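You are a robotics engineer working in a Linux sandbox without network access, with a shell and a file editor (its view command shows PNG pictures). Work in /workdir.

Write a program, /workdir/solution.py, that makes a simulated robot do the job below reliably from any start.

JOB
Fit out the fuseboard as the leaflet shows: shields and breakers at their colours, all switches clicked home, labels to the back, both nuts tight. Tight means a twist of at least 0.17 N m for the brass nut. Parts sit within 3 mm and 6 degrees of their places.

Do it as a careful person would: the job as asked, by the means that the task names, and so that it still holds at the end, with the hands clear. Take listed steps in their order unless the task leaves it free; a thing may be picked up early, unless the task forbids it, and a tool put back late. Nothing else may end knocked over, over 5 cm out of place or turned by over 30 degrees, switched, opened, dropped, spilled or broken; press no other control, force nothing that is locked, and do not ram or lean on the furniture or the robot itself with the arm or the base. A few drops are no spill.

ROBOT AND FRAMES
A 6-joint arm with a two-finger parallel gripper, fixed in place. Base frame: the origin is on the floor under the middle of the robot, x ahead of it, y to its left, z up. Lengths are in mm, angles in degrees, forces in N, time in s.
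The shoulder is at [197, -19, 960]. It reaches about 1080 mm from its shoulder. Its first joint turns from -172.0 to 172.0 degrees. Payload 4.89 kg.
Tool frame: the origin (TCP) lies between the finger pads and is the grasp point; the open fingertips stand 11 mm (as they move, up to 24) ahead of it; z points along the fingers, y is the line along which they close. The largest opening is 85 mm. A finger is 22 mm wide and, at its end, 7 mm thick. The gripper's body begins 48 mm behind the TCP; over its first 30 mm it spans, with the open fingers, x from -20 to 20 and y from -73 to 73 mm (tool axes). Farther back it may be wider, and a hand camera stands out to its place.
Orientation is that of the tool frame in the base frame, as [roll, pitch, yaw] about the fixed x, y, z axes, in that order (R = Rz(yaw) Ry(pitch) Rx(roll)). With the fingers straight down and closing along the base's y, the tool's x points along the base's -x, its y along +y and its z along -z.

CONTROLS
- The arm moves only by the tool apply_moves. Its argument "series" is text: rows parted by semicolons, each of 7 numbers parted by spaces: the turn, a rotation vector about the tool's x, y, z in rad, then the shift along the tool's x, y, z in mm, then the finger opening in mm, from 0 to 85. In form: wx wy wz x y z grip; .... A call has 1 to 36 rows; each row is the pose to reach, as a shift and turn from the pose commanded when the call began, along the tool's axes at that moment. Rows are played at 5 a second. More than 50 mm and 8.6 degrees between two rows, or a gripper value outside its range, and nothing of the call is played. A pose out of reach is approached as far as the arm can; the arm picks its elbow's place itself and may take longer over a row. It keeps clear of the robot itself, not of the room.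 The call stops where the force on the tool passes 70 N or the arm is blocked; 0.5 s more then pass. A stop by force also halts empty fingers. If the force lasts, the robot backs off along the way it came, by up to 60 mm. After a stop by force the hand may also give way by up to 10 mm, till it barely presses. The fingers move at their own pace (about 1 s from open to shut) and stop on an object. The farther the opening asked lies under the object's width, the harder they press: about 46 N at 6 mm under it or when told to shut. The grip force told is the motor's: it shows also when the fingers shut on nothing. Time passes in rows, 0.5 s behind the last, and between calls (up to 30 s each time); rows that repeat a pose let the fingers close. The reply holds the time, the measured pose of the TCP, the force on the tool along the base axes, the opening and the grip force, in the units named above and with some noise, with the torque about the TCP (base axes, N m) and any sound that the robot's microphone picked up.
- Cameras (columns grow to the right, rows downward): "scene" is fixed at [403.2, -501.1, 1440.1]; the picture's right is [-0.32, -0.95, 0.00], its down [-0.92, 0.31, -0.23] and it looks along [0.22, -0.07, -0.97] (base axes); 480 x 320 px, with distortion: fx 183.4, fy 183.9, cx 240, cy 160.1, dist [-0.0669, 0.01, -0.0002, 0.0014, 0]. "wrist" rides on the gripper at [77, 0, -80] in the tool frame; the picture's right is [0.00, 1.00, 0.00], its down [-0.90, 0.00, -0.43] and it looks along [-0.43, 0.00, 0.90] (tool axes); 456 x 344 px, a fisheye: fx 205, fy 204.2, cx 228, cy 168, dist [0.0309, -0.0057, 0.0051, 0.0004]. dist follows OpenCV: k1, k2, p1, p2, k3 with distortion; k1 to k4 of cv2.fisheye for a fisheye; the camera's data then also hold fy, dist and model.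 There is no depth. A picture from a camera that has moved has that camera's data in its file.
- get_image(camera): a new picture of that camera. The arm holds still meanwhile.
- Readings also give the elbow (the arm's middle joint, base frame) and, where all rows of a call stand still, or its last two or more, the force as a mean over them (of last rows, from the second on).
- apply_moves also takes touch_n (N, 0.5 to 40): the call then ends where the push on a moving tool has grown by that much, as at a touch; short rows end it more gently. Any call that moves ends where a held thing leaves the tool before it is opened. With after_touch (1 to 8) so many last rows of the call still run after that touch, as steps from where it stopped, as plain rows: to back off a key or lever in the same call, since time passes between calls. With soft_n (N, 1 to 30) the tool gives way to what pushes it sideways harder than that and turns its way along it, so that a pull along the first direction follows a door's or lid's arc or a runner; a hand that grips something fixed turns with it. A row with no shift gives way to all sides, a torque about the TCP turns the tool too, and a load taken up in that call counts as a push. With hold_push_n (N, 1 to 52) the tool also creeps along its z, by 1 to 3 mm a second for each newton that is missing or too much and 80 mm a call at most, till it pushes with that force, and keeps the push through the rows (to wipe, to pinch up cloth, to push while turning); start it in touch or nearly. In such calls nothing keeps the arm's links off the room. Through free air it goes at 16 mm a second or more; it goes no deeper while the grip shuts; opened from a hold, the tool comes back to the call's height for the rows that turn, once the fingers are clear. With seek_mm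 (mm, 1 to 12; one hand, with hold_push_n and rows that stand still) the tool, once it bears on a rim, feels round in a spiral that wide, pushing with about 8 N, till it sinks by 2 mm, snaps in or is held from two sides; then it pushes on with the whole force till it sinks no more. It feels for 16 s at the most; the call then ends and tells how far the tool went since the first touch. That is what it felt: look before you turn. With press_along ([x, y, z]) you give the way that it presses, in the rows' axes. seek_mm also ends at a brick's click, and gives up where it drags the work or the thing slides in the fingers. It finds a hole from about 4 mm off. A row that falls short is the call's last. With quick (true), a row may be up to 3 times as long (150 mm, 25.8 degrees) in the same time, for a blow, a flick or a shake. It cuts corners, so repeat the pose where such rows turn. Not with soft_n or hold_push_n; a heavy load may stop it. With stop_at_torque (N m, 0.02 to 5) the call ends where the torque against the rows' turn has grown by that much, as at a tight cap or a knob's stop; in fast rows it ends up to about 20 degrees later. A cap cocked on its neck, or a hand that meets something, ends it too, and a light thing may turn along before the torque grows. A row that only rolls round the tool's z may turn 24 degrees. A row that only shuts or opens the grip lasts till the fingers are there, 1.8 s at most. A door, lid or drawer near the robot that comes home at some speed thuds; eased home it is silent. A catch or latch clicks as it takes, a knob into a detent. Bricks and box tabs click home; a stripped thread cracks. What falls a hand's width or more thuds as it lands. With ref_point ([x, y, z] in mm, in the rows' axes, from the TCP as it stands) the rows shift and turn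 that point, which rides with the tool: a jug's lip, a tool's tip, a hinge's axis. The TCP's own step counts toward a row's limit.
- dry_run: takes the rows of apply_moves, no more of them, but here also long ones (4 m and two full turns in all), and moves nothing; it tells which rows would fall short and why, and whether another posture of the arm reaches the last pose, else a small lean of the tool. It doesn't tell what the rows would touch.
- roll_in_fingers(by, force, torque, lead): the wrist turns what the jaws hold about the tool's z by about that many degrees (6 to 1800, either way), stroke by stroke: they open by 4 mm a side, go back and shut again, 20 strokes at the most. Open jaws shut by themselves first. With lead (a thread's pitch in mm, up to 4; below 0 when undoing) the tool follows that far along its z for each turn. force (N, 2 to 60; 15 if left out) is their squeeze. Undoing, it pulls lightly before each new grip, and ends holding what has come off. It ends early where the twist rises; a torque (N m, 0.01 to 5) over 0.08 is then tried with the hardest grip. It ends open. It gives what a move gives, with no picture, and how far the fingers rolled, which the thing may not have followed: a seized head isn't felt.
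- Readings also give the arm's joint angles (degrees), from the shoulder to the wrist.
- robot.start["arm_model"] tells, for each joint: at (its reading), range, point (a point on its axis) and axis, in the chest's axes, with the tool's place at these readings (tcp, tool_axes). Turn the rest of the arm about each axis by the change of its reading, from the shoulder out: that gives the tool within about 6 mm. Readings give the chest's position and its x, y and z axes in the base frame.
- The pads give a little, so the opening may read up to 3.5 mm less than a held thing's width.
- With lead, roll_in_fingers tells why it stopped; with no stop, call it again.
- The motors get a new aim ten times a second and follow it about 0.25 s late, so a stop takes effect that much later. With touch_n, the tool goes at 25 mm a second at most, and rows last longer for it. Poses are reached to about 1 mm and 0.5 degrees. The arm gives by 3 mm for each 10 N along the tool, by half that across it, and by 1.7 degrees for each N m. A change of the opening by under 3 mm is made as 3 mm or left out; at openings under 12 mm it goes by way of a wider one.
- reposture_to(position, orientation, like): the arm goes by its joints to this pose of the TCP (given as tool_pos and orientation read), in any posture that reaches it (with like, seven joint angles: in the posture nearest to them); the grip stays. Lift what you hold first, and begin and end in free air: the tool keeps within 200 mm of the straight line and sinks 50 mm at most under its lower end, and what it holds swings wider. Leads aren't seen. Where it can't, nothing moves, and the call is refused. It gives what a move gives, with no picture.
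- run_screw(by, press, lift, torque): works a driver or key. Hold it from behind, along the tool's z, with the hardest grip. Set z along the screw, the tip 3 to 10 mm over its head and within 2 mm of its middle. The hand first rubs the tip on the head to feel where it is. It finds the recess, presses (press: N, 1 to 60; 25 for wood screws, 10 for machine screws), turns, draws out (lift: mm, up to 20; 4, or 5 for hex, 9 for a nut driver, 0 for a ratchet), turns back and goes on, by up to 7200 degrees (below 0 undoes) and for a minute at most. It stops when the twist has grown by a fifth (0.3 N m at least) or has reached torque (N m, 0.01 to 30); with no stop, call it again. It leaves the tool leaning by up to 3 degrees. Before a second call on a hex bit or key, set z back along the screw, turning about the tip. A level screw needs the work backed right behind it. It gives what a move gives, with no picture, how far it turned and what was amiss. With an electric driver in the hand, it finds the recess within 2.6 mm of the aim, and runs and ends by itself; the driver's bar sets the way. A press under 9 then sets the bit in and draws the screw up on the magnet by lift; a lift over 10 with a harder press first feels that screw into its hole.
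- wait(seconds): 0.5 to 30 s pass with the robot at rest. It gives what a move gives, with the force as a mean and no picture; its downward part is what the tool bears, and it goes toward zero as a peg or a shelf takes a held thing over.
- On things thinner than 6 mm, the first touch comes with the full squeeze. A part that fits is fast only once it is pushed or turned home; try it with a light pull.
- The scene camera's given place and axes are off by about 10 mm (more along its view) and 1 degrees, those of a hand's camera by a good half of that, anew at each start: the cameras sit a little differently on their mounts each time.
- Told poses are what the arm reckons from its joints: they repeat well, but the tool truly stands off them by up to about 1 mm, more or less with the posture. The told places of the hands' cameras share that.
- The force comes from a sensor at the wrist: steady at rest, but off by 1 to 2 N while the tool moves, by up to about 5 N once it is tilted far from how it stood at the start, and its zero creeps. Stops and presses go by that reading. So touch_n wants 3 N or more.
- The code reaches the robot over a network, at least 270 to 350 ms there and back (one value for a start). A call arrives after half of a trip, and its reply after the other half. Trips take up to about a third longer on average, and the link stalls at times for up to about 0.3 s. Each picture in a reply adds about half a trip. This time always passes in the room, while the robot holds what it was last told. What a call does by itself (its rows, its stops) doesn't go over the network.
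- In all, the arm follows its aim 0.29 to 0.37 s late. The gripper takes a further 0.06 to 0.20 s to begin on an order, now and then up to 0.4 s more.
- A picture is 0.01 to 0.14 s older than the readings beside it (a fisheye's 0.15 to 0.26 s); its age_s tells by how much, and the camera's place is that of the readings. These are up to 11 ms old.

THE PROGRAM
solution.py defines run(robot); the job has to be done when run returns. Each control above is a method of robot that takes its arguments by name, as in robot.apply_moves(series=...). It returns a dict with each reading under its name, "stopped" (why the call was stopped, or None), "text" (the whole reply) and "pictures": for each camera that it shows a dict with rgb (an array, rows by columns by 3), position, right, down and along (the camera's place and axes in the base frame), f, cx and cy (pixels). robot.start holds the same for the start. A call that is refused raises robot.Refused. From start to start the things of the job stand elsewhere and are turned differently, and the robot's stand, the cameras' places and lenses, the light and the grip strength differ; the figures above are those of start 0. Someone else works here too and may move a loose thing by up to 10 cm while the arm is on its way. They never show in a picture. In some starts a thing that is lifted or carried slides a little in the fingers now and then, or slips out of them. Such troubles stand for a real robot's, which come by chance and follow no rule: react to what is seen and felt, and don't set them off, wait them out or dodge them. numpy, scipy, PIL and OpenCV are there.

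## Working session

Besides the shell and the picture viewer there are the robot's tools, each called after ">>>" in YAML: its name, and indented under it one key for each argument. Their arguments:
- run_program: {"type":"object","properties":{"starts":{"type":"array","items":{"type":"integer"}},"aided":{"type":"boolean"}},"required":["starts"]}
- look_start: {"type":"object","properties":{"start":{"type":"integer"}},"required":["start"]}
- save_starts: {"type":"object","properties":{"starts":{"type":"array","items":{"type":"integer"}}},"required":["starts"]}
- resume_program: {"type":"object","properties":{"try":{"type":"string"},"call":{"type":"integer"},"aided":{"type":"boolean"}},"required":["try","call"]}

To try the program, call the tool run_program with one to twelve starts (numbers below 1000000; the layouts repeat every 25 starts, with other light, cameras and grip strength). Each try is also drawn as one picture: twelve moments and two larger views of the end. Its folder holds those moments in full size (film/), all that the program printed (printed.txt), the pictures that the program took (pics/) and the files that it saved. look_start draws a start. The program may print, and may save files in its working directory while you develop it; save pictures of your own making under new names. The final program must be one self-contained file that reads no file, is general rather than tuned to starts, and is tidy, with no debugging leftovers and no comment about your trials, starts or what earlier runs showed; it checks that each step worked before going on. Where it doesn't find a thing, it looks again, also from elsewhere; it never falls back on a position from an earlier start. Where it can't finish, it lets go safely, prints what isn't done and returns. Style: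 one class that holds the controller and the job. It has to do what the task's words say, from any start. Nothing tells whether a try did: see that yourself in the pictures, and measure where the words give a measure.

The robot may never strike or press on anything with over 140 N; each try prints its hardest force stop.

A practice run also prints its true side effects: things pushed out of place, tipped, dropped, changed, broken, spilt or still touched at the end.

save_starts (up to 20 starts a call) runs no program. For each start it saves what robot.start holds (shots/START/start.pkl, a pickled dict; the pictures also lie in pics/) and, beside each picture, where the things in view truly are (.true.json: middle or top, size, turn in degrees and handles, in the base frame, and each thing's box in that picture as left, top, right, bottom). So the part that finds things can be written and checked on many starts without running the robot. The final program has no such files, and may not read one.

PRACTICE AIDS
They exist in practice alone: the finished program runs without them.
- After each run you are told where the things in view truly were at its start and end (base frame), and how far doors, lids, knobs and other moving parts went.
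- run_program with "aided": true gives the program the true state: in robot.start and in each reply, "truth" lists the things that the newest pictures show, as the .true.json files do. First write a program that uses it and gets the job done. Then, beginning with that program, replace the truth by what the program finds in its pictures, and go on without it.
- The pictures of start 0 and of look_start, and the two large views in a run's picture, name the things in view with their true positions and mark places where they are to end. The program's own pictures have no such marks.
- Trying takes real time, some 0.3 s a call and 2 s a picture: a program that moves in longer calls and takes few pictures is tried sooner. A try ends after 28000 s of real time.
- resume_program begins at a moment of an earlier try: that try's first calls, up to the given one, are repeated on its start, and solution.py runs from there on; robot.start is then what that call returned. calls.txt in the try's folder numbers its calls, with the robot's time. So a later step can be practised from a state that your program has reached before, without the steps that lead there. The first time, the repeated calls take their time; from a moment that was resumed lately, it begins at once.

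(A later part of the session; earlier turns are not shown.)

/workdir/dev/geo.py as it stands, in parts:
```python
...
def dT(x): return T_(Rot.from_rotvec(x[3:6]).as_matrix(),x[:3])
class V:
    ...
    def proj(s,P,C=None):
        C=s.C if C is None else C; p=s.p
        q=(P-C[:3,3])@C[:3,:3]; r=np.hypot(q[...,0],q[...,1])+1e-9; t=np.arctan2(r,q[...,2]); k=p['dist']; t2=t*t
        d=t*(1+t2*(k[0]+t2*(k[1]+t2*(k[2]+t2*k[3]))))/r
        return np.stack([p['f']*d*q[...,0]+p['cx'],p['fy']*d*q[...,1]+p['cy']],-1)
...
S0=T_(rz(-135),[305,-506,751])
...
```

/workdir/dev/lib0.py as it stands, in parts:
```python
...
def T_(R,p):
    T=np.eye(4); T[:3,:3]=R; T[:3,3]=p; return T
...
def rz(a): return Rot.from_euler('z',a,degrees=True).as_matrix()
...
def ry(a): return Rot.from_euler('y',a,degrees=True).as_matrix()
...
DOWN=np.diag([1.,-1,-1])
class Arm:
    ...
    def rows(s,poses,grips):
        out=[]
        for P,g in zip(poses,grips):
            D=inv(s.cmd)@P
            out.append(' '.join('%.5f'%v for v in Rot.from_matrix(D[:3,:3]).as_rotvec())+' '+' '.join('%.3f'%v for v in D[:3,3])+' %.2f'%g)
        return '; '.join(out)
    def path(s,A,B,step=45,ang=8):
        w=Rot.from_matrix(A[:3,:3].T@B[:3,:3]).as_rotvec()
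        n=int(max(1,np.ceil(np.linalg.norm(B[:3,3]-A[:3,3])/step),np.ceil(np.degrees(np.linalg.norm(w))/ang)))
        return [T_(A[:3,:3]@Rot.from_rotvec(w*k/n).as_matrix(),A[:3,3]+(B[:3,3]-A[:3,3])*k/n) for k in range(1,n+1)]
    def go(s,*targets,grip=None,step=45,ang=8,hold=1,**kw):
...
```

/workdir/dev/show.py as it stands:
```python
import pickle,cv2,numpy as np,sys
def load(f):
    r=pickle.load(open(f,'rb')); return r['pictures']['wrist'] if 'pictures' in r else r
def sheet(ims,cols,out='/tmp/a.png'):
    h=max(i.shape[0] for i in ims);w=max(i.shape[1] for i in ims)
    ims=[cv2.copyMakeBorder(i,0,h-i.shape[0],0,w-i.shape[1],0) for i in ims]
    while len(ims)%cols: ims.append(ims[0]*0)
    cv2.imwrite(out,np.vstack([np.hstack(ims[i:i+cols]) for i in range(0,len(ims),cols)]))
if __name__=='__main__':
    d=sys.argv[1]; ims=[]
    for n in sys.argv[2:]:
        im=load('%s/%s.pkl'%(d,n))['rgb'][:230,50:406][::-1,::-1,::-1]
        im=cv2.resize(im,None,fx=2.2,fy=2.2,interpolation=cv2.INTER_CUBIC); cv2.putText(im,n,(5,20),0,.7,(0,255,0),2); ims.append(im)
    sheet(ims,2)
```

View /tmp/a.png

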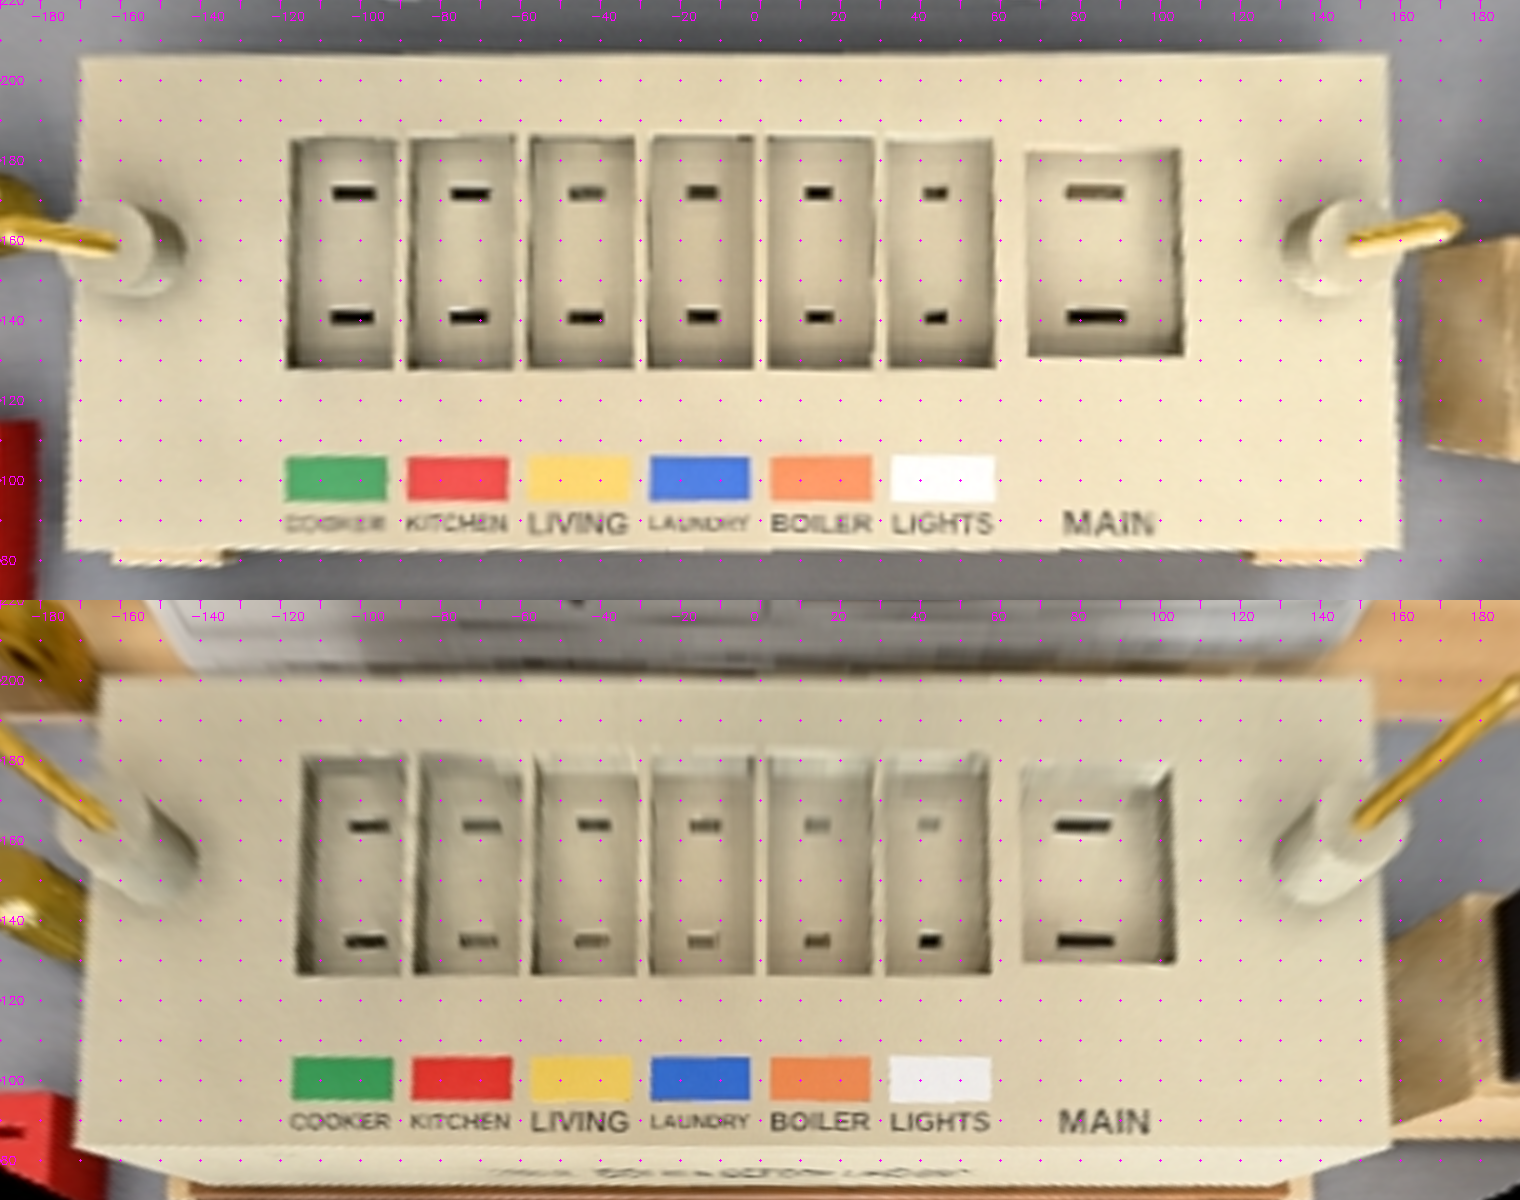

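View /workdir/runs/005_start0/film.png

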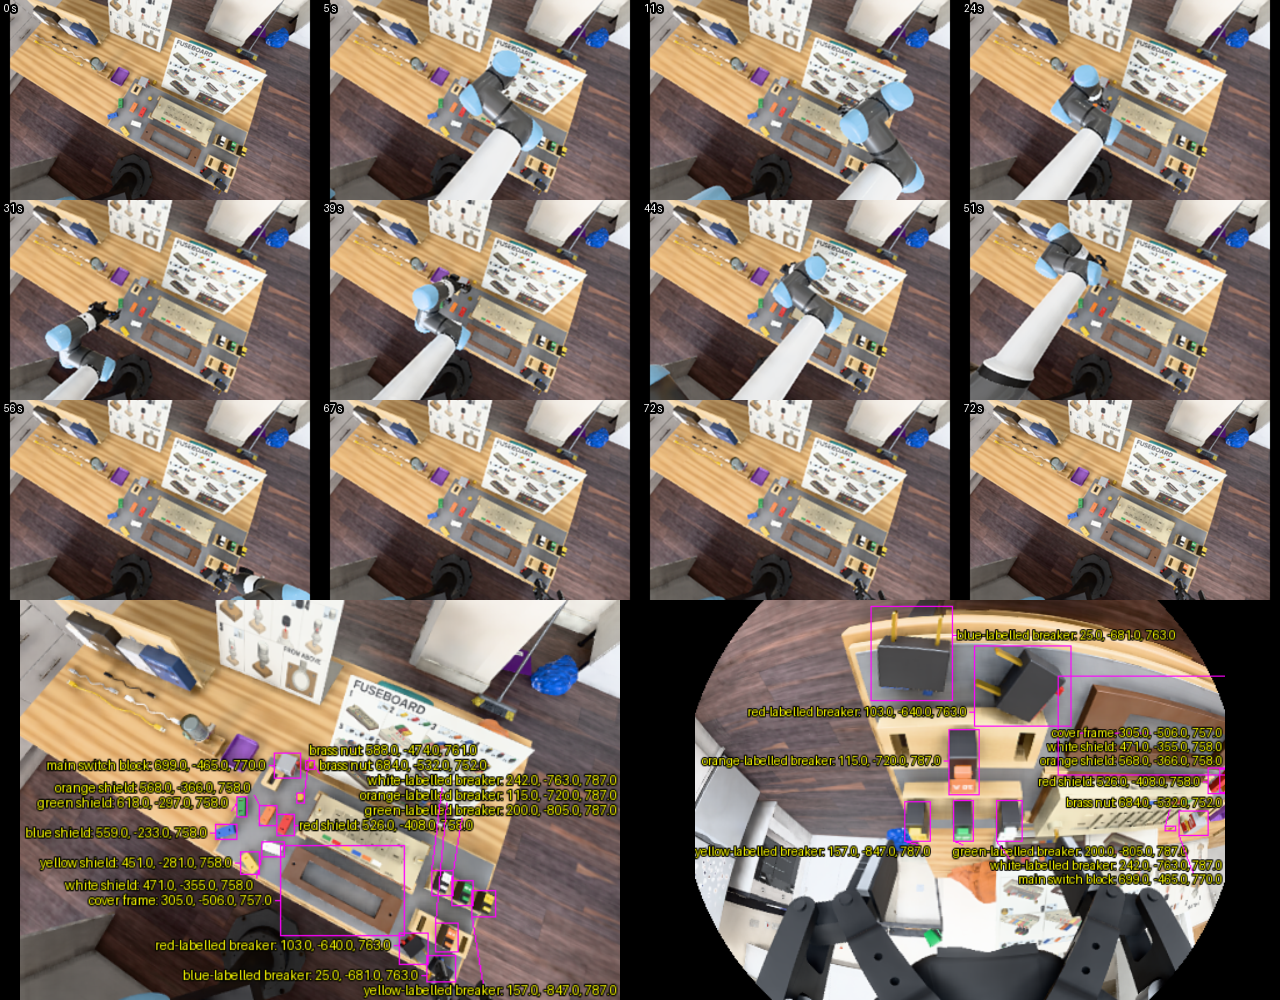

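```bash
cd /workdir && cat >> dev/lib0.py <<'EOF'
def ik(T):
    R=T[:3,:3]; z=R[:,2]; W=T[:3,3]-242*z-[60,0,960]
    q1=np.arctan2(W[1],W[0])-np.arcsin(134/np.hypot(W[0],W[1]))
    f=np.array([np.cos(q1),np.sin(q1),0]); l=np.array([-f[1],f[0],0])
    d=np.cross(z,l); d/=np.linalg.norm(d); q6=np.arccos(z@l)
    q7=np.arctan2(np.cross(-d,R[:,0])@z,-d@R[:,0])
    A=W-100*d; r,h=A@f,A[2]; c=(r*r+h*h-425**2-392**2)/(2*425*392)
    if c>1: return None
    q4=np.arccos(c); q2=np.arctan2(r,h)-np.arctan2(392*np.sin(q4),425+392*c)
    phi=np.arctan2(d@f,d[2]); phi=(phi+np.pi/2)%(2*np.pi)-np.pi/2
    return np.degrees([q1,q2,q4,q2+q4+np.pi/2-phi,q6,q7])
EOF
cat > solution.py <<'EOF'
import sys, os
sys.path.insert(0,'/workdir/dev')
from lib0 import *
def run(robot):
    a=Arm(robot); rng=np.random.default_rng(0); out=[]
    print(ik(a.cmd), robot.start['joint angles'])
    P0=T_(rz(110)@DOWN,[300,-550,1000]); a.go(P0)
    while len(out)<700:
        p=np.array([rng.uniform(-100,800),rng.uniform(-950,-50),rng.uniform(770,950)])
        if not 450<(p[0]-p[1])*.707<900: continue
        az=rng.uniform(0,360); tl=rng.uniform(0,85)
        R=rz(az)@ry(tl)@rz(-az)@rz(rng.uniform(0,360))@DOWN
        T=T_(R,p); q=ik(T)
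        if q is None or q[2]<8 or abs(q[5])>168 or not 15<q[4]<165: continue
        q0=ik(P0)
        # first turn the wrist, then go
        M=P0.copy(); M[:3,:3]=P0[:3,:3]@rz(q[5]-q0[5]); M1=P0.copy(); M1[:3,:3]=P0[:3,:3]@rz((q[5]-q0[5])/2)
        r=robot.dry_run(series=a.rows([M1,M,T],[85]*3))
        out.append((T,q,r['text']))
    pickle.dump(out,open('dry.pkl','wb'))
EOF
```

```text
(no output)
```

>>> run_program:
  starts: [0]

```text
start 0: the program ran to its end; ended at 231 s after 701 calls; force stops 0; side effects: none; picture: runs/007_start0/film.png
truly, at the start (base frame, mm): green shield middle [618.0, -297.0, 758.0], turned -105.0 degrees; red shield middle [526.0, -408.0, 758.0], turned -135.0 degrees; yellow shield middle [451.0, -281.0, 758.0], turned 111.0 degrees; blue shield middle [559.0, -233.0, 758.0], turned -1.0 degrees; orange shield middle [568.0, -366.0, 758.0], turned -135.0 degrees; white shield middle [471.0, -355.0, 758.0], turned 146.0 degrees; cover frame middle [305.0, -506.0, 757.0], turned -135.0 degrees; green-labelled breaker middle [200.0, -805.0, 787.0], turned -135.0 degrees; red-labelled breaker middle [103.0, -640.0, 763.0], turned -99.0 degrees; yellow-labelled breaker middle [157.0, -847.0, 787.0], turned -135.0 degrees; blue-labelled breaker middle [25.0, -681.0, 763.0], turned 126.0 degrees; orange-labelled breaker middle [115.0, -720.0, 787.0], turned -135.0 degrees; white-labelled breaker middle [242.0, -763.0, 787.0], turned -135.0 degrees; main switch block middle [699.0, -465.0, 770.0], turned -45.0 degrees; brass nut middle [588.0, -474.0, 761.0], turned -33.0 degrees; brass nut middle [684.0, -532.0, 752.0], turned -137.0 degrees
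truly, at the end (base frame, mm): green shield middle [618.0, -297.0, 758.0], turned -105.0 degrees; red shield middle [526.0, -408.0, 758.0], turned -135.0 degrees; yellow shield middle [451.0, -281.0, 758.0], turned 111.0 degrees; blue shield middle [559.0, -233.0, 758.0], turned -1.0 degrees; orange shield middle [568.0, -366.0, 758.0], turned -135.0 degrees; white shield middle [471.0, -355.0, 758.0], turned 146.0 degrees; cover frame middle [305.0, -506.0, 757.0], turned -135.0 degrees; green-labelled breaker middle [200.0, -805.0, 787.0], turned -135.0 degrees; red-labelled breaker middle [103.0, -640.0, 763.0], turned -99.0 degrees; yellow-labelled breaker middle [157.0, -847.0, 787.0], turned -135.0 degrees; blue-labelled breaker middle [25.0, -681.0, 763.0], turned 126.0 degrees; orange-labelled breaker middle [115.0, -720.0, 787.0], turned -135.0 degrees; white-labelled breaker middle [242.0, -763.0, 787.0], turned -135.0 degrees; main switch block middle [699.0, -465.0, 770.0], turned -45.0 degrees; brass nut middle [588.0, -474.0, 761.0], turned -33.0 degrees; brass nut middle [684.0, -532.0, 752.0], turned -137.0 degrees
[-97.78777802   4.98196083  95.00680449  99.98876532  90.
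 -97.78777802] [-97.8, 5.0, 0.0, 95.0, 100.0, 90.0, -97.8]
```

```bash
cd /workdir; python3 -c "
import pickle,re,collections,numpy as np
import matplotlib
" 2>&1 | tail -1; python3 -c "
import pickle,re,collections,numpy as np,cv2
o=pickle.load(open('runs/007_start0/dry.pkl','rb'))
def key(t):
    m=re.search(r'\(row (\d): ([^;]*);',t); return (m.group(1),m.group(2)) if m else t
print(collections.Counter(key(t) for _,_,t in o))
Q=np.array([q for _,q,_ in o]); K=[key(t) for _,_,t in o]
pairs=[(0,1),(0,2),(3,4),(3,5),(4,5),(2,3)]
ims=[]
for i,j in pairs:
    im=np.full((400,500,3),255,np.uint8)
    lo,hi=Q.min(0),Q.max(0)
    for q,k in zip(Q,K):
        c=(200,200,200) if isinstance(k,str) else (0,0,255) if 'body' in k[1] else (255,0,0) if 'itself' in k[1] or 'own' in k[1] else (0,160,0)
        cv2.circle(im,(int(20+460*(q[i]-lo[i])/(hi[i]-lo[i])),int(380-360*(q[j]-lo[j])/(hi[j]-lo[j]))),3,c,-1)
    cv2.putText(im,'x q%d %d..%d  y q%d %d..%d'%(i,lo[i],hi[i],j,lo[j],hi[j]),(5,12),0,.5,(0,0,0),1); ims.append(im)
cv2.imwrite('/tmp/a.png',np.vstack([np.hstack(ims[:3]),np.hstack(ims[3:])]))
"
```

```text
ModuleNotFoundError: No module named 'matplotlib'
Counter({'every row is in reach': 656, ('3', "the arm would meet the robot's body"): 24, ('3', 'joint 6 at its end (1 is at the shoulder)'): 20})
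```

View /tmp/a.png

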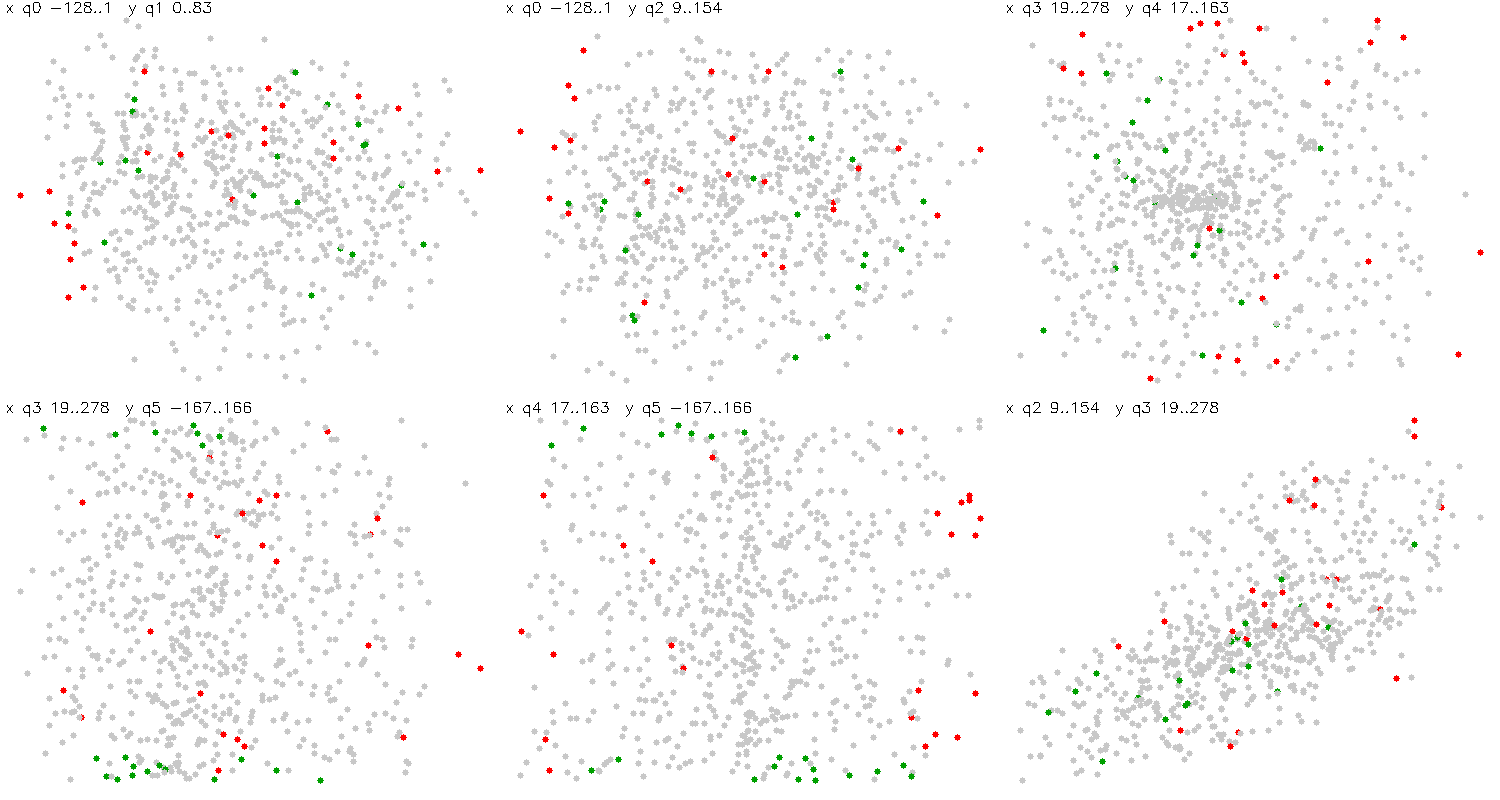

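```bash
cd /workdir; python3 -c "
import pickle,numpy as np
o=pickle.load(open('runs/007_start0/dry.pkl','rb'))
print([(int(q[0]),int(q[1]),'X' if 'body' in t else '.') for _,q,t in sorted(o,key=lambda a:a[1][0]) if q[0]<-107])
for T,q,t in o:
    if 'body' in t and q[0]>-109: print(q.round().astype(int),t[62:100])
"
```

```text
[(-128, 43, 'X'), (-120, 56, '.'), (-120, 69, '.'), (-120, 61, '.'), (-120, 44, 'X'), (-119, 74, '.'), (-118, 36, 'X'), (-118, 65, '.'), (-116, 67, '.'), (-116, 47, '.'), (-116, 50, '.'), (-116, 72, '.'), (-116, 66, '.'), (-115, 59, '.'), (-115, 61, '.'), (-115, 39, '.'), (-114, 35, 'X'), (-114, 19, 'X'), (-114, 64, '.'), (-114, 28, 'X'), (-114, 41, '.'), (-114, 42, '.'), (-113, 51, '.'), (-113, 35, '.'), (-113, 32, 'X'), (-112, 48, '.'), (-112, 51, '.'), (-111, 66, '.'), (-111, 51, '.'), (-111, 49, '.'), (-110, 44, '.'), (-110, 21, 'X'), (-110, 39, '.'), (-110, 51, '.'), (-110, 29, '.'), (-110, 45, '.'), (-110, 38, '.'), (-109, 77, '.'), (-109, 40, '.'), (-109, 42, '.'), (-109, 62, '.'), (-108, 30, '.'), (-108, 66, '.'), (-108, 59, '.'), (-107, 43, '.'), (-107, 51, '.'), (-107, 19, '.'), (-107, 45, '.'), (-107, 39, '.'), (-107, 21, '.'), (-107, 52, '.'), (-107, 58, '.')]
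[-59  68 134 278  69 -65]  body; short by 81.0 mm and 19.0 degre
[ -40   55   78   54  142 -110]  body; short by 98.0 mm and 89.0 degre
[-75  58 134 266  28 -52]  body; short by 38.0 mm and 11.0 degre
[-60  59  60  54 158  90]  body; short by 13.0 mm and 9.0 degree
[ -55   64   55  133  150 -125]  body; short by 22.0 mm and 5.0 degree
[ -22   63  103  235  157 -128]  body; short by 41.0 mm and 9.0 degree
[-40  52  81 121 162 -88]  body; short by 36.0 mm and 11.0 degre
[-93  72  40 115 161  97]  body; short by 56.0 mm and 9.0 degree
[  1  49 102 216 155  61]  body; short by 33.0 mm and 5.0 degree
[-93  53  89 192 139 156]  body; short by 81.0 mm and 62.0 degre
[-33  66  95 220 164  75]  body; short by 45.0 mm and 12.0 degre
[-69  42 107 145 150  80]  body; short by 11.0 mm and 3.0 degree
[-60  55  89 131 162  59]  body; short by 50.0 mm and 18.0 degre
[ -83   53   86  145  146 -137]  body; short by 6.0 mm and 1.0 degrees
[-70  57  92 154 161  92]  body; short by 34.0 mm and 10.0 degre
[-11  49  76  44 144 -85]  body; short by 139.0 mm and 67.0 degr
```

```bash
cd /workdir/dev && cat > meas.py <<'EOF'
from geo import *
import glob, json
from scipy.ndimage import map_coordinates, gaussian_filter1d
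E3=np.eye(3)
def seg(a,b,n1,n2,n):
    t=(np.arange(n)+.5)/n*.9+.05; a=np.array(a,float); b=np.array(b,float); d=(b-a)/np.linalg.norm(b-a)
    return np.c_[a+t[:,None]*(b-a),np.tile(np.r_[d,n1,n2,0],(n,1))]
def rect(c,h,nx,ny,ax=2,sg=1):
    i,j=(ax+1)%3,(ax+2)%3; c=np.array(c,float); a,b=E3[i]*h[0],E3[j]*h[1]; n=E3[ax]*sg
    return np.vstack([seg(c-a+s*b,c+a+s*b,n,n,nx) for s in(-1,1)]+[seg(c-b+s*a,c+b+s*a,n,n,ny) for s in(-1,1)])
def box(c,h,n,skip_bottom=False):
    o=[]; c=np.array(c,float)
    for k in range(3):
        i,j=(k+1)%3,(k+2)%3
        for s in(-1,1):
            for t in(-1,1):
                if skip_bottom and ((i==2 and s<0) or (j==2 and t<0)): continue
                m=c+s*h[i]*E3[i]+t*h[j]*E3[j]; o.append(seg(m-h[k]*E3[k],m+h[k]*E3[k],s*E3[i],t*E3[j],n[k]))
    return np.vstack(o)
def ring(c,r,n,up=1,side=True):
    a=np.arange(n)*2*np.pi/n; e=np.c_[np.cos(a),np.sin(a),a*0]; z=np.tile([0,0,up],(n,1))
    return np.c_[np.array(c)+r*e,np.cross([0,0,1],e),z,e if side else z,a*0]
def tube(c,r,z0,z1,m):
    n=36;o=[]
    for a in np.arange(n)*2*np.pi/n:
        e=lambda b:np.array([np.cos(b),np.sin(b),0]); p=np.r_[c,0]+r*e(a); s=seg(p+[0,0,z0],p+[0,0,z1],e(a-np.pi/n),e(a+np.pi/n),m); s[:,12]=1;o.append(s)
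    return np.vstack(o)
D=dict(bx=-6,by=157,byaw=0,bz=42,bw=165,bf=-74,bb=50,pitch=30,p0=-99,pw=13.5,pl=29.5,pd=6,mx=92,mw=19.5,ml=26.5,md=6,slot=16,sw=13,sy=-56,sh=5.5,stud=146,bossr=10,bossh=8,studr=3,studh=36,
  matl=-372,matr=385,matf=-80,matb=250,matz=0,r1x=291,r1y=23,r2y=143,rw=75,rl=29,rh=24,rsw=7,rsl=21,rp=60,hx=-305,hy=178,hw=25,hl=30,hh=19,hsw=9,hsl=21,
  cw=165,cl=49,ch=6,ww=113,wl=28,wx=0,wy=0,holex=146,holer=4,shw=13,shl=29,shh=7,shs=16,shsl=1.8,
  kw=12,kl=26,kt=26,kb=-12.5,kp=16,kpt=1.2,kpb=-33,ty=-15,tl=4,tw=8,tt=33.5,lab=2,Mw=19,Ml=26,Mt=29,Mb=-21,Mpb=-36,Mpw=7,Mty=-14,Mtl=4,Mtw=14,Mtt=36,Mlab=3,nr=12,nt=10.5,nb=-5.5,nkr=7)
for i in range(6): D['s%d'%i]=6-.55*i; D['k%d'%i]=5.5-.55*i
D['s6']=8
things={t['name']+str(i if 'nut' in t['name'] else ''):t for i,t in enumerate(json.load(open('../shots/0/pics/000_scene.true.json'))['things'])}
COL=['green','red','yellow','blue','orange','white']
poses={}
for n,t in things.items():
    R=rz(t['yaw'])
    poses[n]=T_(R,t['centre'])
def lie(n,yaw,side):
    # z axis heading yaw (station), side=+1: x up
    z=rz(yaw-135)@[1,0,0]; x=np.array([0,0,side]); poses[n][:3,:3]=np.array([x,np.cross(z,x),z]).T
lie('red-labelled breaker',36+90+36,-1); lie('blue-labelled breaker',81,-1); lie('main switch block',0,-1); lie('brass nut15',88,1)
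poses['red-labelled breaker'][:3,:3]=np.eye(3); lie('red-labelled breaker',126+0,-1)
import sys
RY=float(sys.argv[1]) if len(sys.argv)>1 else 126
lie('red-labelled breaker',RY,-1)
def model(d):
    class o: pass
    o.__dict__; g=type('g',(),d); M={}
    e=[box([0,(g.bf+g.bb)/2,g.bz-15],[g.bw,(g.bb-g.bf)/2,15],[30,12,3],True)]; B=[([0,(g.bf+g.bb)/2,g.bz/2-4],[g.bw,(g.bb-g.bf)/2,g.bz/2-4])]
    for i in range(6):
        x=g.p0+g.pitch*i; e+=[rect([x,0,g.bz],[g.pw,g.pl],3,6),rect([x,g.sy,g.bz],[g.sw,g.sh],4,2)]
        e+=[rect([x,s*g.slot,g.bz-g.pd],[d['s%d'%i],1.6],2,1) for s in(-1,1)]
    e+=[rect([g.mx,0,g.bz],[g.mw,g.ml],5,6)]+[rect([g.mx,s*g.slot,g.bz-g.md],[g.s6,1.6],3,1) for s in(-1,1)]
    for s in(-1,1): e+=[ring([s*g.stud,0,g.bz+g.bossh],g.bossr,12),tube([s*g.stud,0],g.studr,g.bz+g.bossh+3,g.bz+g.studh-3,5),ring([s*g.stud,0,g.bz+g.studh],g.studr*.7,8),ring([s*g.stud,0,g.bz],g.bossr,12,-1)]; B.append(([s*g.stud,0,g.bz+g.studh/2],[1.2,1.2,g.studh/2]))
    M['board']=(S0@T_(rz(g.byaw),[g.bx,g.by,0]),np.vstack(e),B)
    e=[rect([(g.matl+g.matr)/2,(g.matf+g.matb)/2,g.matz],[(g.matr-g.matl)/2,(g.matb-g.matf)/2],60,30)];B=[]
    for y in(g.r1y,g.r2y):
        e+=[box([g.r1x,y,g.rh/2],[g.rw,g.rl,g.rh/2],[16,7,3],True)]+[rect([g.r1x+k*g.rp,y,g.rh],[g.rsw,g.rsl],2,5) for k in(-1,0,1)]; B.append(([g.r1x,y,g.rh/2],[g.rw,g.rl,g.rh/2]))
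    e+=[box([g.hx,g.hy,g.hh/2],[g.hw,g.hl,g.hh/2],[6,7,3],True),rect([g.hx,g.hy,g.hh],[g.hsw,g.hsl],3,5)]; B.append(([g.hx,g.hy,g.hh/2],[g.hw,g.hl,g.hh/2]))
    M['static']=(S0,np.vstack(e),B)
    for n in things:
        if 'shield' in n:
            i=COL.index(n.split()[0]); B=[([0,0,0],[g.shw,g.shl,g.shh])]; e=[box(*B[0],[4,8,2])]+[rect([0,s*g.shs,g.shh],[d['s%d'%i],g.shsl],2,1) for s in(-1,1)]
        elif 'breaker' in n:
            i=COL.index(n.split('-')[0]); B=[([0,0,(g.kt+g.kb)/2],[g.kw,g.kl,(g.kt-g.kb)/2]),([0,g.ty,(g.kt+g.tt)/2],[g.tw,g.tl,(g.tt-g.kt)/2])]+[([0,s*g.kp,(g.kb+g.kpb)/2],[d['k%d'%i],g.kpt,(g.kb-g.kpb)/2]) for s in(-1,1)]
            e=[box(*B[0],[4,8,6]),box(*B[1],[2,1,1],True),box(*B[2],[1,1,3]),box(*B[3],[1,1,3]),seg([-10,g.lab,g.kt],[10,g.lab,g.kt],E3[2],E3[2],4)]
        elif 'main' in n:
            B=[([0,0,(g.Mt+g.Mb)/2],[g.Mw,g.Ml,(g.Mt-g.Mb)/2]),([0,g.Mty,(g.Mt+g.Mtt)/2],[g.Mtw,g.Mtl,(g.Mtt-g.Mt)/2])]+[([0,s*g.kp,(g.Mb+g.Mpb)/2],[g.Mpw,g.kpt,(g.Mb-g.Mpb)/2]) for s in(-1,1)]
            e=[box(*B[0],[6,8,8]),box(*B[1],[4,1,1],True),box(*B[2],[2,1,3]),box(*B[3],[2,1,3]),seg([-16,g.Mlab,g.Mt],[16,g.Mlab,g.Mt],E3[2],E3[2],4)]
        elif 'nut' in n:
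            B=[([0,0,(g.nt+g.nb)/2],[8,8,(g.nt-g.nb)/2])]; e=[ring([0,0,g.nt],g.nr,16),ring([0,0,g.nb],g.nr,16,-1),tube([0,0],g.nr,g.nb+1,g.nt-1,3),ring([0,0,-10.5],g.nkr,10,-1),tube([0,0],g.nkr,-10,g.nb-1,1)]
        else:
            B=[([0,s*(g.cl+g.wl)/2,0],[g.cw,(g.cl-g.wl)/2,g.ch]) for s in(-1,1)]+[([s*(g.cw+g.ww)/2,0,0],[(g.cw-g.ww)/2,g.cl,g.ch]) for s in(-1,1)]
            e=[box([0,0,0],[g.cw,g.cl,g.ch],[30,10,2]),rect([g.wx,g.wy,g.ch],[g.ww,g.wl],24,8)]+[ring([s*g.holex,g.wy,g.ch],g.holer,8,1,False) for s in(-1,1)]
        M[n]=(poses[n]@dT(np.array([d[n+'/%d'%k] for k in range(6)])*[1,1,1,.02,.02,.02]),np.vstack(e),B)
    return M
for n in things:
    for k in range(6): D[n+'/%d'%k]=0
files=sorted(glob.glob('../runs/005_start0/[bsm]?.pkl'))+['../runs/005_start0/r0.pkl','../runs/005_start0/r1.pkl']+[f for f in sorted(glob.glob('../runs/006_start0/*.pkl')) if 'r8' not in f]
vs=[V(f) for f in files]
for k in range(6): D['he%d'%k]=0
def world(d):
    M=model(d); o=[];B=[];own=[]
    for n,(T,e,b) in M.items():
        R=T[:3,:3]; o.append(np.c_[e[:,:3]@R.T+T[:3,3],e[:,3:6]@R.T,e[:,6:9]@R.T,e[:,9:12]@R.T,e[:,12]]); own+=[n]*len(e)
        B+=[(T@T_(E3,c),np.array(h)) for c,h in b]
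    return np.vstack(o),B,np.array(own)
def cams(d,dv): return [v.told@dT(np.array([d['he%d'%k] for k in range(6)])*[1,1,1,.005,.005,.005])@dT(x*[1,1,1,.005,.005,.005]) for v,x in zip(vs,dv)]
def observe(v,C,E,B,rng):
    P=E[:,:3]; w=C[:3,3]-P; dist=np.linalg.norm(w,axis=1); w/=dist[:,None]; a=(w*E[:,6:9]).sum(1); b=(w*E[:,9:12]).sum(1)
    ok=np.where(E[:,12]>0,a*b<0,np.maximum(a,b)>.15)&(dist<300)
    uv=v.proj(P,C); ok&=(uv[:,1]>6)&(uv[:,1]<200)&(np.hypot(uv[:,0]-228,uv[:,1]-168)<215)
    for T,h in B:
        o=(P-T[:3,3])@T[:3,:3]; dd=w@T[:3,:3]+1e-9; h=np.maximum(h-.7,.3); t1=(-h-o)/dd; t2=(h-o)/dd
        lo=np.minimum(t1,t2).max(1); hi=np.maximum(t1,t2).min(1); ok&=~((hi>lo)&(hi>1))
    I=np.nonzero(ok)[0]; uv=uv[I]; t=v.proj(P[I]+.5*E[I,3:6],C)-uv; L=np.linalg.norm(t,axis=1); t/=L[:,None]+1e-9; n=t[:,::-1]*[1,-1]
    s=np.arange(-rng-1,rng+1.01,.25)
    pr=0
    for k in(-1,0,1):
        q=(uv[:,None]+s[None,:,None]*n[:,None]+k*t[:,None]).astype(np.float32); pr=pr+cv2.remap(v.img,q[...,0],q[...,1],cv2.INTER_CUBIC)/3
    g=np.linalg.norm(gaussian_filter1d(pr,2,axis=1,order=1,mode='nearest'),axis=2)*4
    pk=np.zeros_like(g); pk[:,1:-1]=g[:,1:-1]*((g[:,1:-1]>g[:,:-2])&(g[:,1:-1]>=g[:,2:]))
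    j=np.clip((np.sqrt(pk)*np.exp(-.5*(s/(rng*.7))**2)).argmax(1),1,len(s)-2); r=np.arange(len(I)); y0,y1,y2=g[r,j-1],g[r,j],g[r,j+1]
    off=s[j]+.25*np.clip(.5*(y0-y2)/(y0-2*y1+y2-1e-9),-1,1); good=(pk[r,j]>6)&(L>.15)
    return I[good],(uv+off[:,None]*n)[good],n[good],np.minimum(y1[good]/25,1)
def solve(D,dv,rng,free,sv):
    D0=dict(D)
    E,B,own=world(D); C=cams(D,dv); obs=[observe(v,c,E,B,rng) for v,c in zip(vs,C)]
    def res(E,C): return np.concatenate([((v.proj(E[I,:3],c)-q)*n).sum(1) for v,c,(I,q,n,w) in zip(vs,C,obs)])
    r0=res(E,C); W0=np.concatenate([o[3] for o in obs]); J=[];pri=[];x0=[]
    for k in free:
        d=dict(D); d[k]+=.01; J.append((res(E if k.startswith('he') else world(d)[0],cams(d,dv) if k.startswith('he') else C)-r0)/.01); pri.append(.3); x0.append(0)
    vid=np.concatenate([np.full(len(o[0]),i) for i,o in enumerate(obs)])
    for k in range(6):
        j=(res(E,cams(D,dv+np.eye(6)[k]*.01))-r0)/.01
        for i in range(len(vs)): J.append(j*(vid==i)); pri.append(1/sv); x0.append(dv[i,k])
    J=np.array(J).T; pri=np.array(pri); x0=np.array(x0); x=np.zeros(J.shape[1])
    for it in range(8):
        r=r0+J@x; w=W0/(1+(r/(rng*.2))**2)
        x=np.linalg.solve(J.T@(J*w[:,None])+np.diag(pri**2),-J.T@(w*r0)-pri**2*x0)
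    for k,xx in zip(free,x): D[k]+=xx
    dv+=x[len(free):].reshape(6,-1).T
    print(rng,len(r),np.median(abs(r)).round(3),[round(D['he%d'%k],2) for k in range(6)],dv.std(0).round(2))
def draw(names,D,dv,k=3,crop=(0,210,40,416)):
    E,B,own=world(D); C=cams(D,dv); ims=[]
    for nm in names:
        i=[j for j,f in enumerate(files) if nm+'.pkl' in f][0]; v=vs[i]; I,q,n,w=observe(v,C[i],E,B,2)
        im=cv2.resize(v.rgb[...,::-1],None,fx=k,fy=k,interpolation=cv2.INTER_CUBIC)
        for p in v.proj(E[I,:3],C[i]): cv2.circle(im,tuple(((p+.5)*k-.5).round().astype(int)),1,(255,0,255),-1)
        ims.append(im[int(crop[0]*k):int(crop[1]*k),int(crop[2]*k):int(crop[3]*k)][::-1,::-1])
    sheet(ims,2)
if __name__=='__main__':
    dv=np.zeros((len(vs),6))
    base=['he%d'%k for k in range(6)]+['bx','by','bz','byaw']
    for rng in(12,12,8,8): solve(D,dv,rng,base,.02)
    big=base+['matl','matr','matf','matb','r1x','r1y','r2y','rh','hx','hy','hh','bf','bb','sy','stud']+[k for k in D if '/' in k and k[-1] in '012']
    for rng in(8,8,6,6): solve(D,dv,rng,big,.02)
    pickle.dump((D,dv),open('meas0.pkl','wb'))
    draw(['b2','s0','m1','r9','r4','c0'],D,dv,2)
EOF
time python3 meas.py 162
```

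```text
12 8903 2.376 [np.float64(-5.78), np.float64(0.48), np.float64(-3.39), np.float64(1.58), np.float64(0.56), np.float64(1.28)] [0.01 0.01 0.01 0.01 0.01 0.01]
12 9336 1.099 [np.float64(-6.71), np.float64(-0.49), np.float64(-6.38), np.float64(0.32), np.float64(-0.31), np.float64(1.65)] [0.01 0.01 0.   0.01 0.01 0.01]
8 9379 0.763 [np.float64(-6.66), np.float64(-0.72), np.float64(-7.04), np.float64(0.02), np.float64(-0.57), np.float64(1.69)] [0.01 0.01 0.   0.01 0.01 0.  ]
8 9389 0.749 [np.float64(-6.65), np.float64(-0.75), np.float64(-7.13), np.float64(0.01), np.float64(-0.62), np.float64(1.7)] [0.01 0.01 0.   0.01 0.01 0.  ]
8 9395 0.597 [np.float64(-6.4), np.float64(-0.4), np.float64(-7.5), np.float64(0.13), np.float64(-0.68), np.float64(1.73)] [0.01 0.01 0.   0.01 0.01 0.  ]
8 9388 0.607 [np.float64(-6.65), np.float64(-0.33), np.float64(-7.39), np.float64(0.18), np.float64(-0.59), np.float64(1.72)] [0.01 0.   0.   0.   0.01 0.  ]
6 9285 0.523 [np.float64(-6.61), np.float64(-0.22), np.float64(-7.32), np.float64(0.28), np.float64(-0.62), np.float64(1.74)] [0. 0. 0. 0. 0. 0.]
6 9295 0.522 [np.float64(-6.58), np.float64(-0.22), np.float64(-7.31), np.float64(0.28), np.float64(-0.63), np.float64(1.73)] [0. 0. 0. 0. 0. 0.]
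real	0m15.336s
user	0m16.123s
sys	0m0.333s
```

View /tmp/a.png

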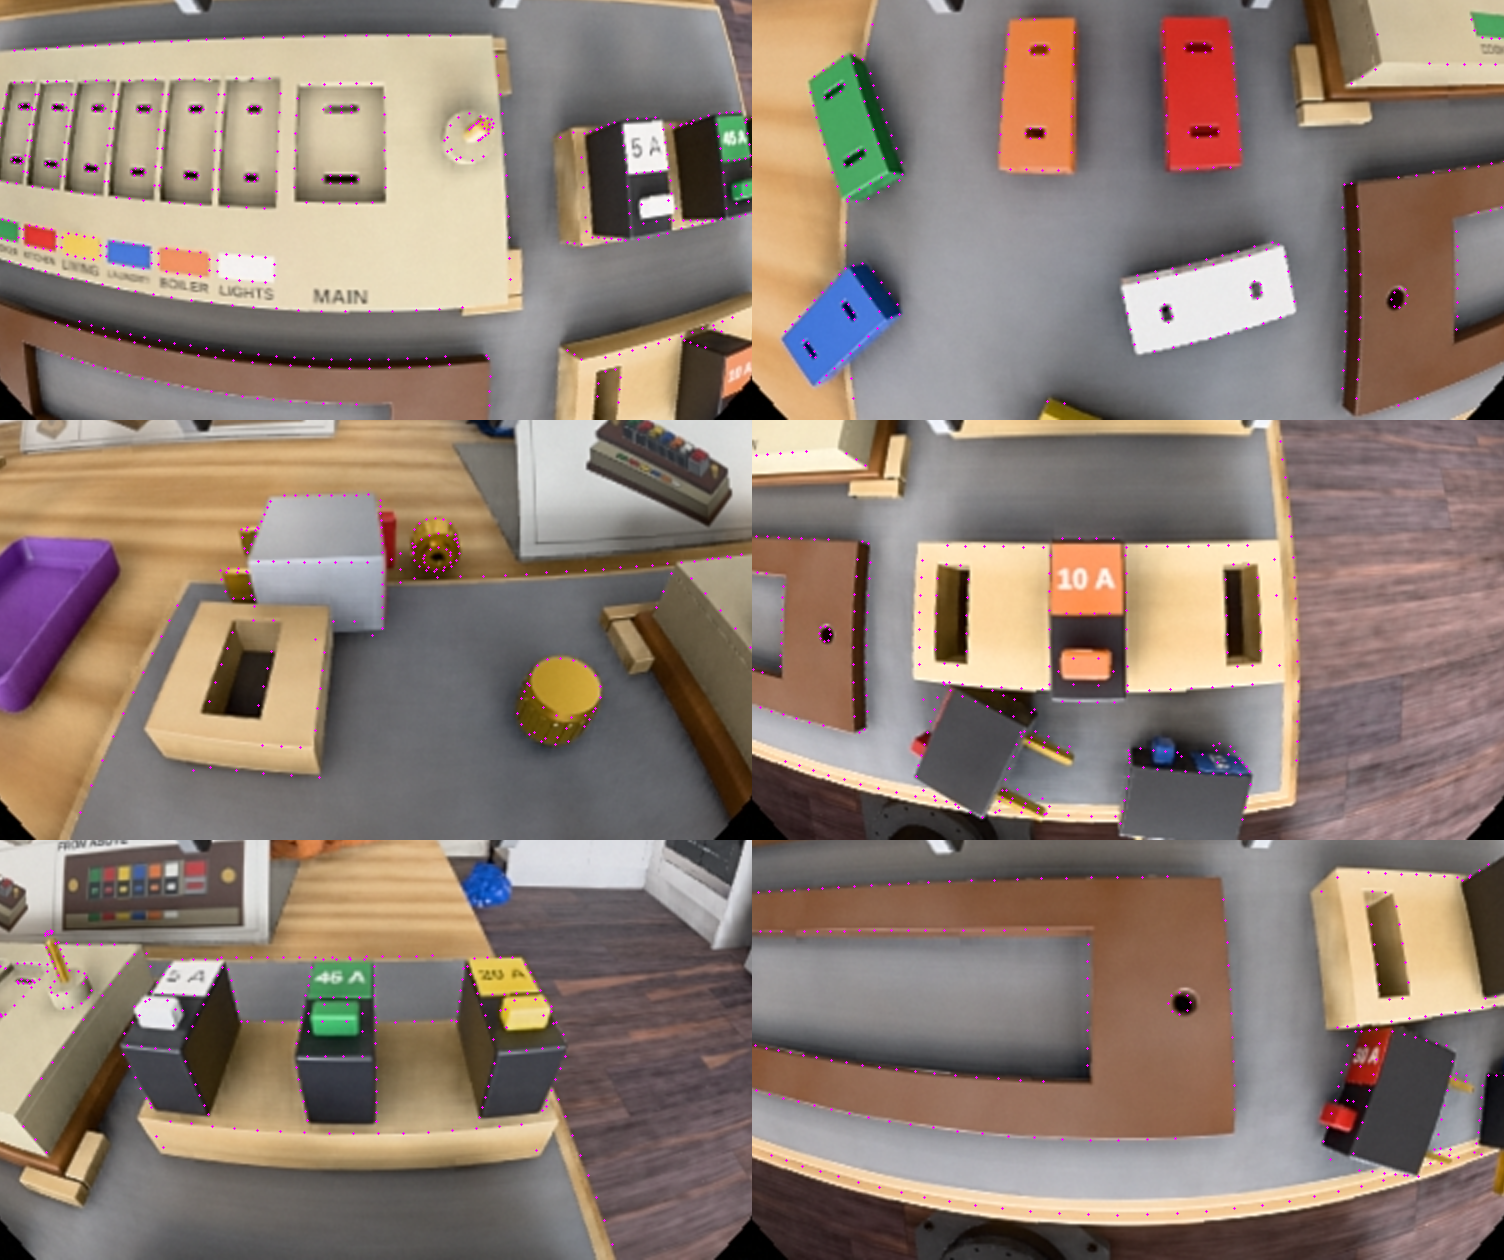

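```bash
cd /workdir/dev && cat > meas2.py <<'EOF'
import sys; sys.argv=['',153]
from meas import *
import meas
D,dv=pickle.load(open('meas0.pkl','rb'))
D.update(hl=33,hw=27,hy=179,hx=-306,rl=31,rw=77,matr=376,matf=-78,rsl=22)
for k in D:
    if k.startswith('red-l'): D[k]=0
fixed={'shw','shl','shh','kw','kl','cw','cl','ch','Mw','Ml','matz'}
free=[k for k in D if k not in fixed]
import io,contextlib
for rng,sv in((6,.1),(5,.2),(4,.3),(3,.4),(3,.4),(2.5,.4),(2,.4),(2,.4),(2,.4)):
    with contextlib.redirect_stdout(io.StringIO()) as f: solve(D,dv,rng,free,sv)
print(f.getvalue())
pickle.dump((D,dv),open('meas1.pkl','wb'))
print(' '.join('%s=%.2f'%(k,v) for k,v in D.items() if '/' not in k))
for n in things: print(n,[float(round(D[n+'/%d'%k],1)) for k in range(6)],end='; ')
draw(['m2','m3','m1','r9','r4','r6'],D,dv,2)
EOF
time python3 meas2.py
```

```text
2 9314 0.212 [np.float64(-6.58), np.float64(-0.34), np.float64(-7.73), np.float64(0.01), np.float64(-0.72), np.float64(1.7)] [0.16 0.13 0.15 0.12 0.14 0.11]

bx=0.06 by=160.97 byaw=0.01 bz=40.74 bw=165.19 bf=-73.64 bb=50.43 pitch=30.02 p0=-98.12 pw=13.52 pl=29.41 pd=5.04 mx=92.98 mw=19.59 ml=26.21 md=4.98 slot=15.99 sw=12.61 sy=-56.29 sh=5.56 stud=148.23 bossr=11.00 bossh=9.71 studr=2.89 studh=32.80 matl=-374.50 matr=374.99 matf=-76.65 matb=260.96 matz=0.00 r1x=286.46 r1y=16.95 r2y=137.48 rw=78.23 rl=29.98 rh=26.45 rsw=7.44 rsl=20.84 rp=60.19 hx=-307.42 hy=180.49 hw=27.18 hl=32.53 hh=18.72 hsw=8.20 hsl=18.18 cw=165.00 cl=49.00 ch=6.00 ww=114.95 wl=28.67 wx=-0.15 wy=0.25 holex=148.13 holer=4.13 shw=13.00 shl=29.00 shh=7.00 shs=16.01 shsl=1.71 kw=12.00 kl=26.00 kt=25.44 kb=-9.62 kp=16.03 kpt=1.40 kpb=-32.80 ty=-13.32 tl=3.96 tw=7.08 tt=33.23 lab=1.68 Mw=19.00 Ml=26.00 Mt=29.20 Mb=-20.68 Mpb=-34.65 Mpw=7.43 Mty=-18.53 Mtl=4.64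 Mtw=13.13 Mtt=33.40 Mlab=-1.87 nr=12.34 nt=10.25 nb=-6.22 nkr=8.04 s0=5.44 k0=5.50 s1=4.99 k1=4.39 s2=4.48 k2=4.40 s3=3.95 k3=3.52 s4=3.47 k4=3.30 s5=2.92 k5=2.75 s6=7.47 he0=-6.58 he1=-0.34 he2=-7.73 he3=0.01 he4=-0.72 he5=1.70
green shield [-0.2, 0.1, 0.4, 0.2, -0.3, 0.1]; red shield [0.4, -0.1, 0.5, 0.0, -0.3, -0.1]; yellow shield [0.1, -0.2, 0.1, -0.6, -0.5, -0.6]; blue shield [0.5, 1.0, 0.2, -0.0, -0.5, 0.3]; orange shield [-0.2, 0.1, 0.6, 0.0, -0.1, -0.0]; white shield [0.0, -0.2, 0.3, 0.1, 0.1, -0.3]; cover frame [0.0, -0.3, 0.1, -0.1, -0.0, 0.1]; green-labelled breaker [1.2, 0.2, 1.2, 0.1, -0.2, -0.2]; red-labelled breaker [-0.1, -0.4, -1.0, -1.0, 0.3, 0.1]; yellow-labelled breaker [1.3, 0.9, 0.7, -0.0, 0.1, -1.3]; blue-labelled breaker [-0.4, -0.1, -0.8, 0.8, 0.4, 0.6]; orange-labelled breaker [1.0, 0.0, 1.1, -0.2, -0.5, 0.1]; white-labelled breaker [0.2, 0.2, 1.2, 0.0, -0.6, -0.5]; main switch block [-0.5, 0.4, -1.2, -3.0, -0.2, -0.7]; brass nut14 [0.2, -0.1, 0.6, -5.5, -1.1, 0.7]; brass nut15 [0.7, 0.7, 0.4, 0.0, 2.7, 2.1]; 
real	0m57.991s
user	0m59.393s
sys	0m0.499s
```

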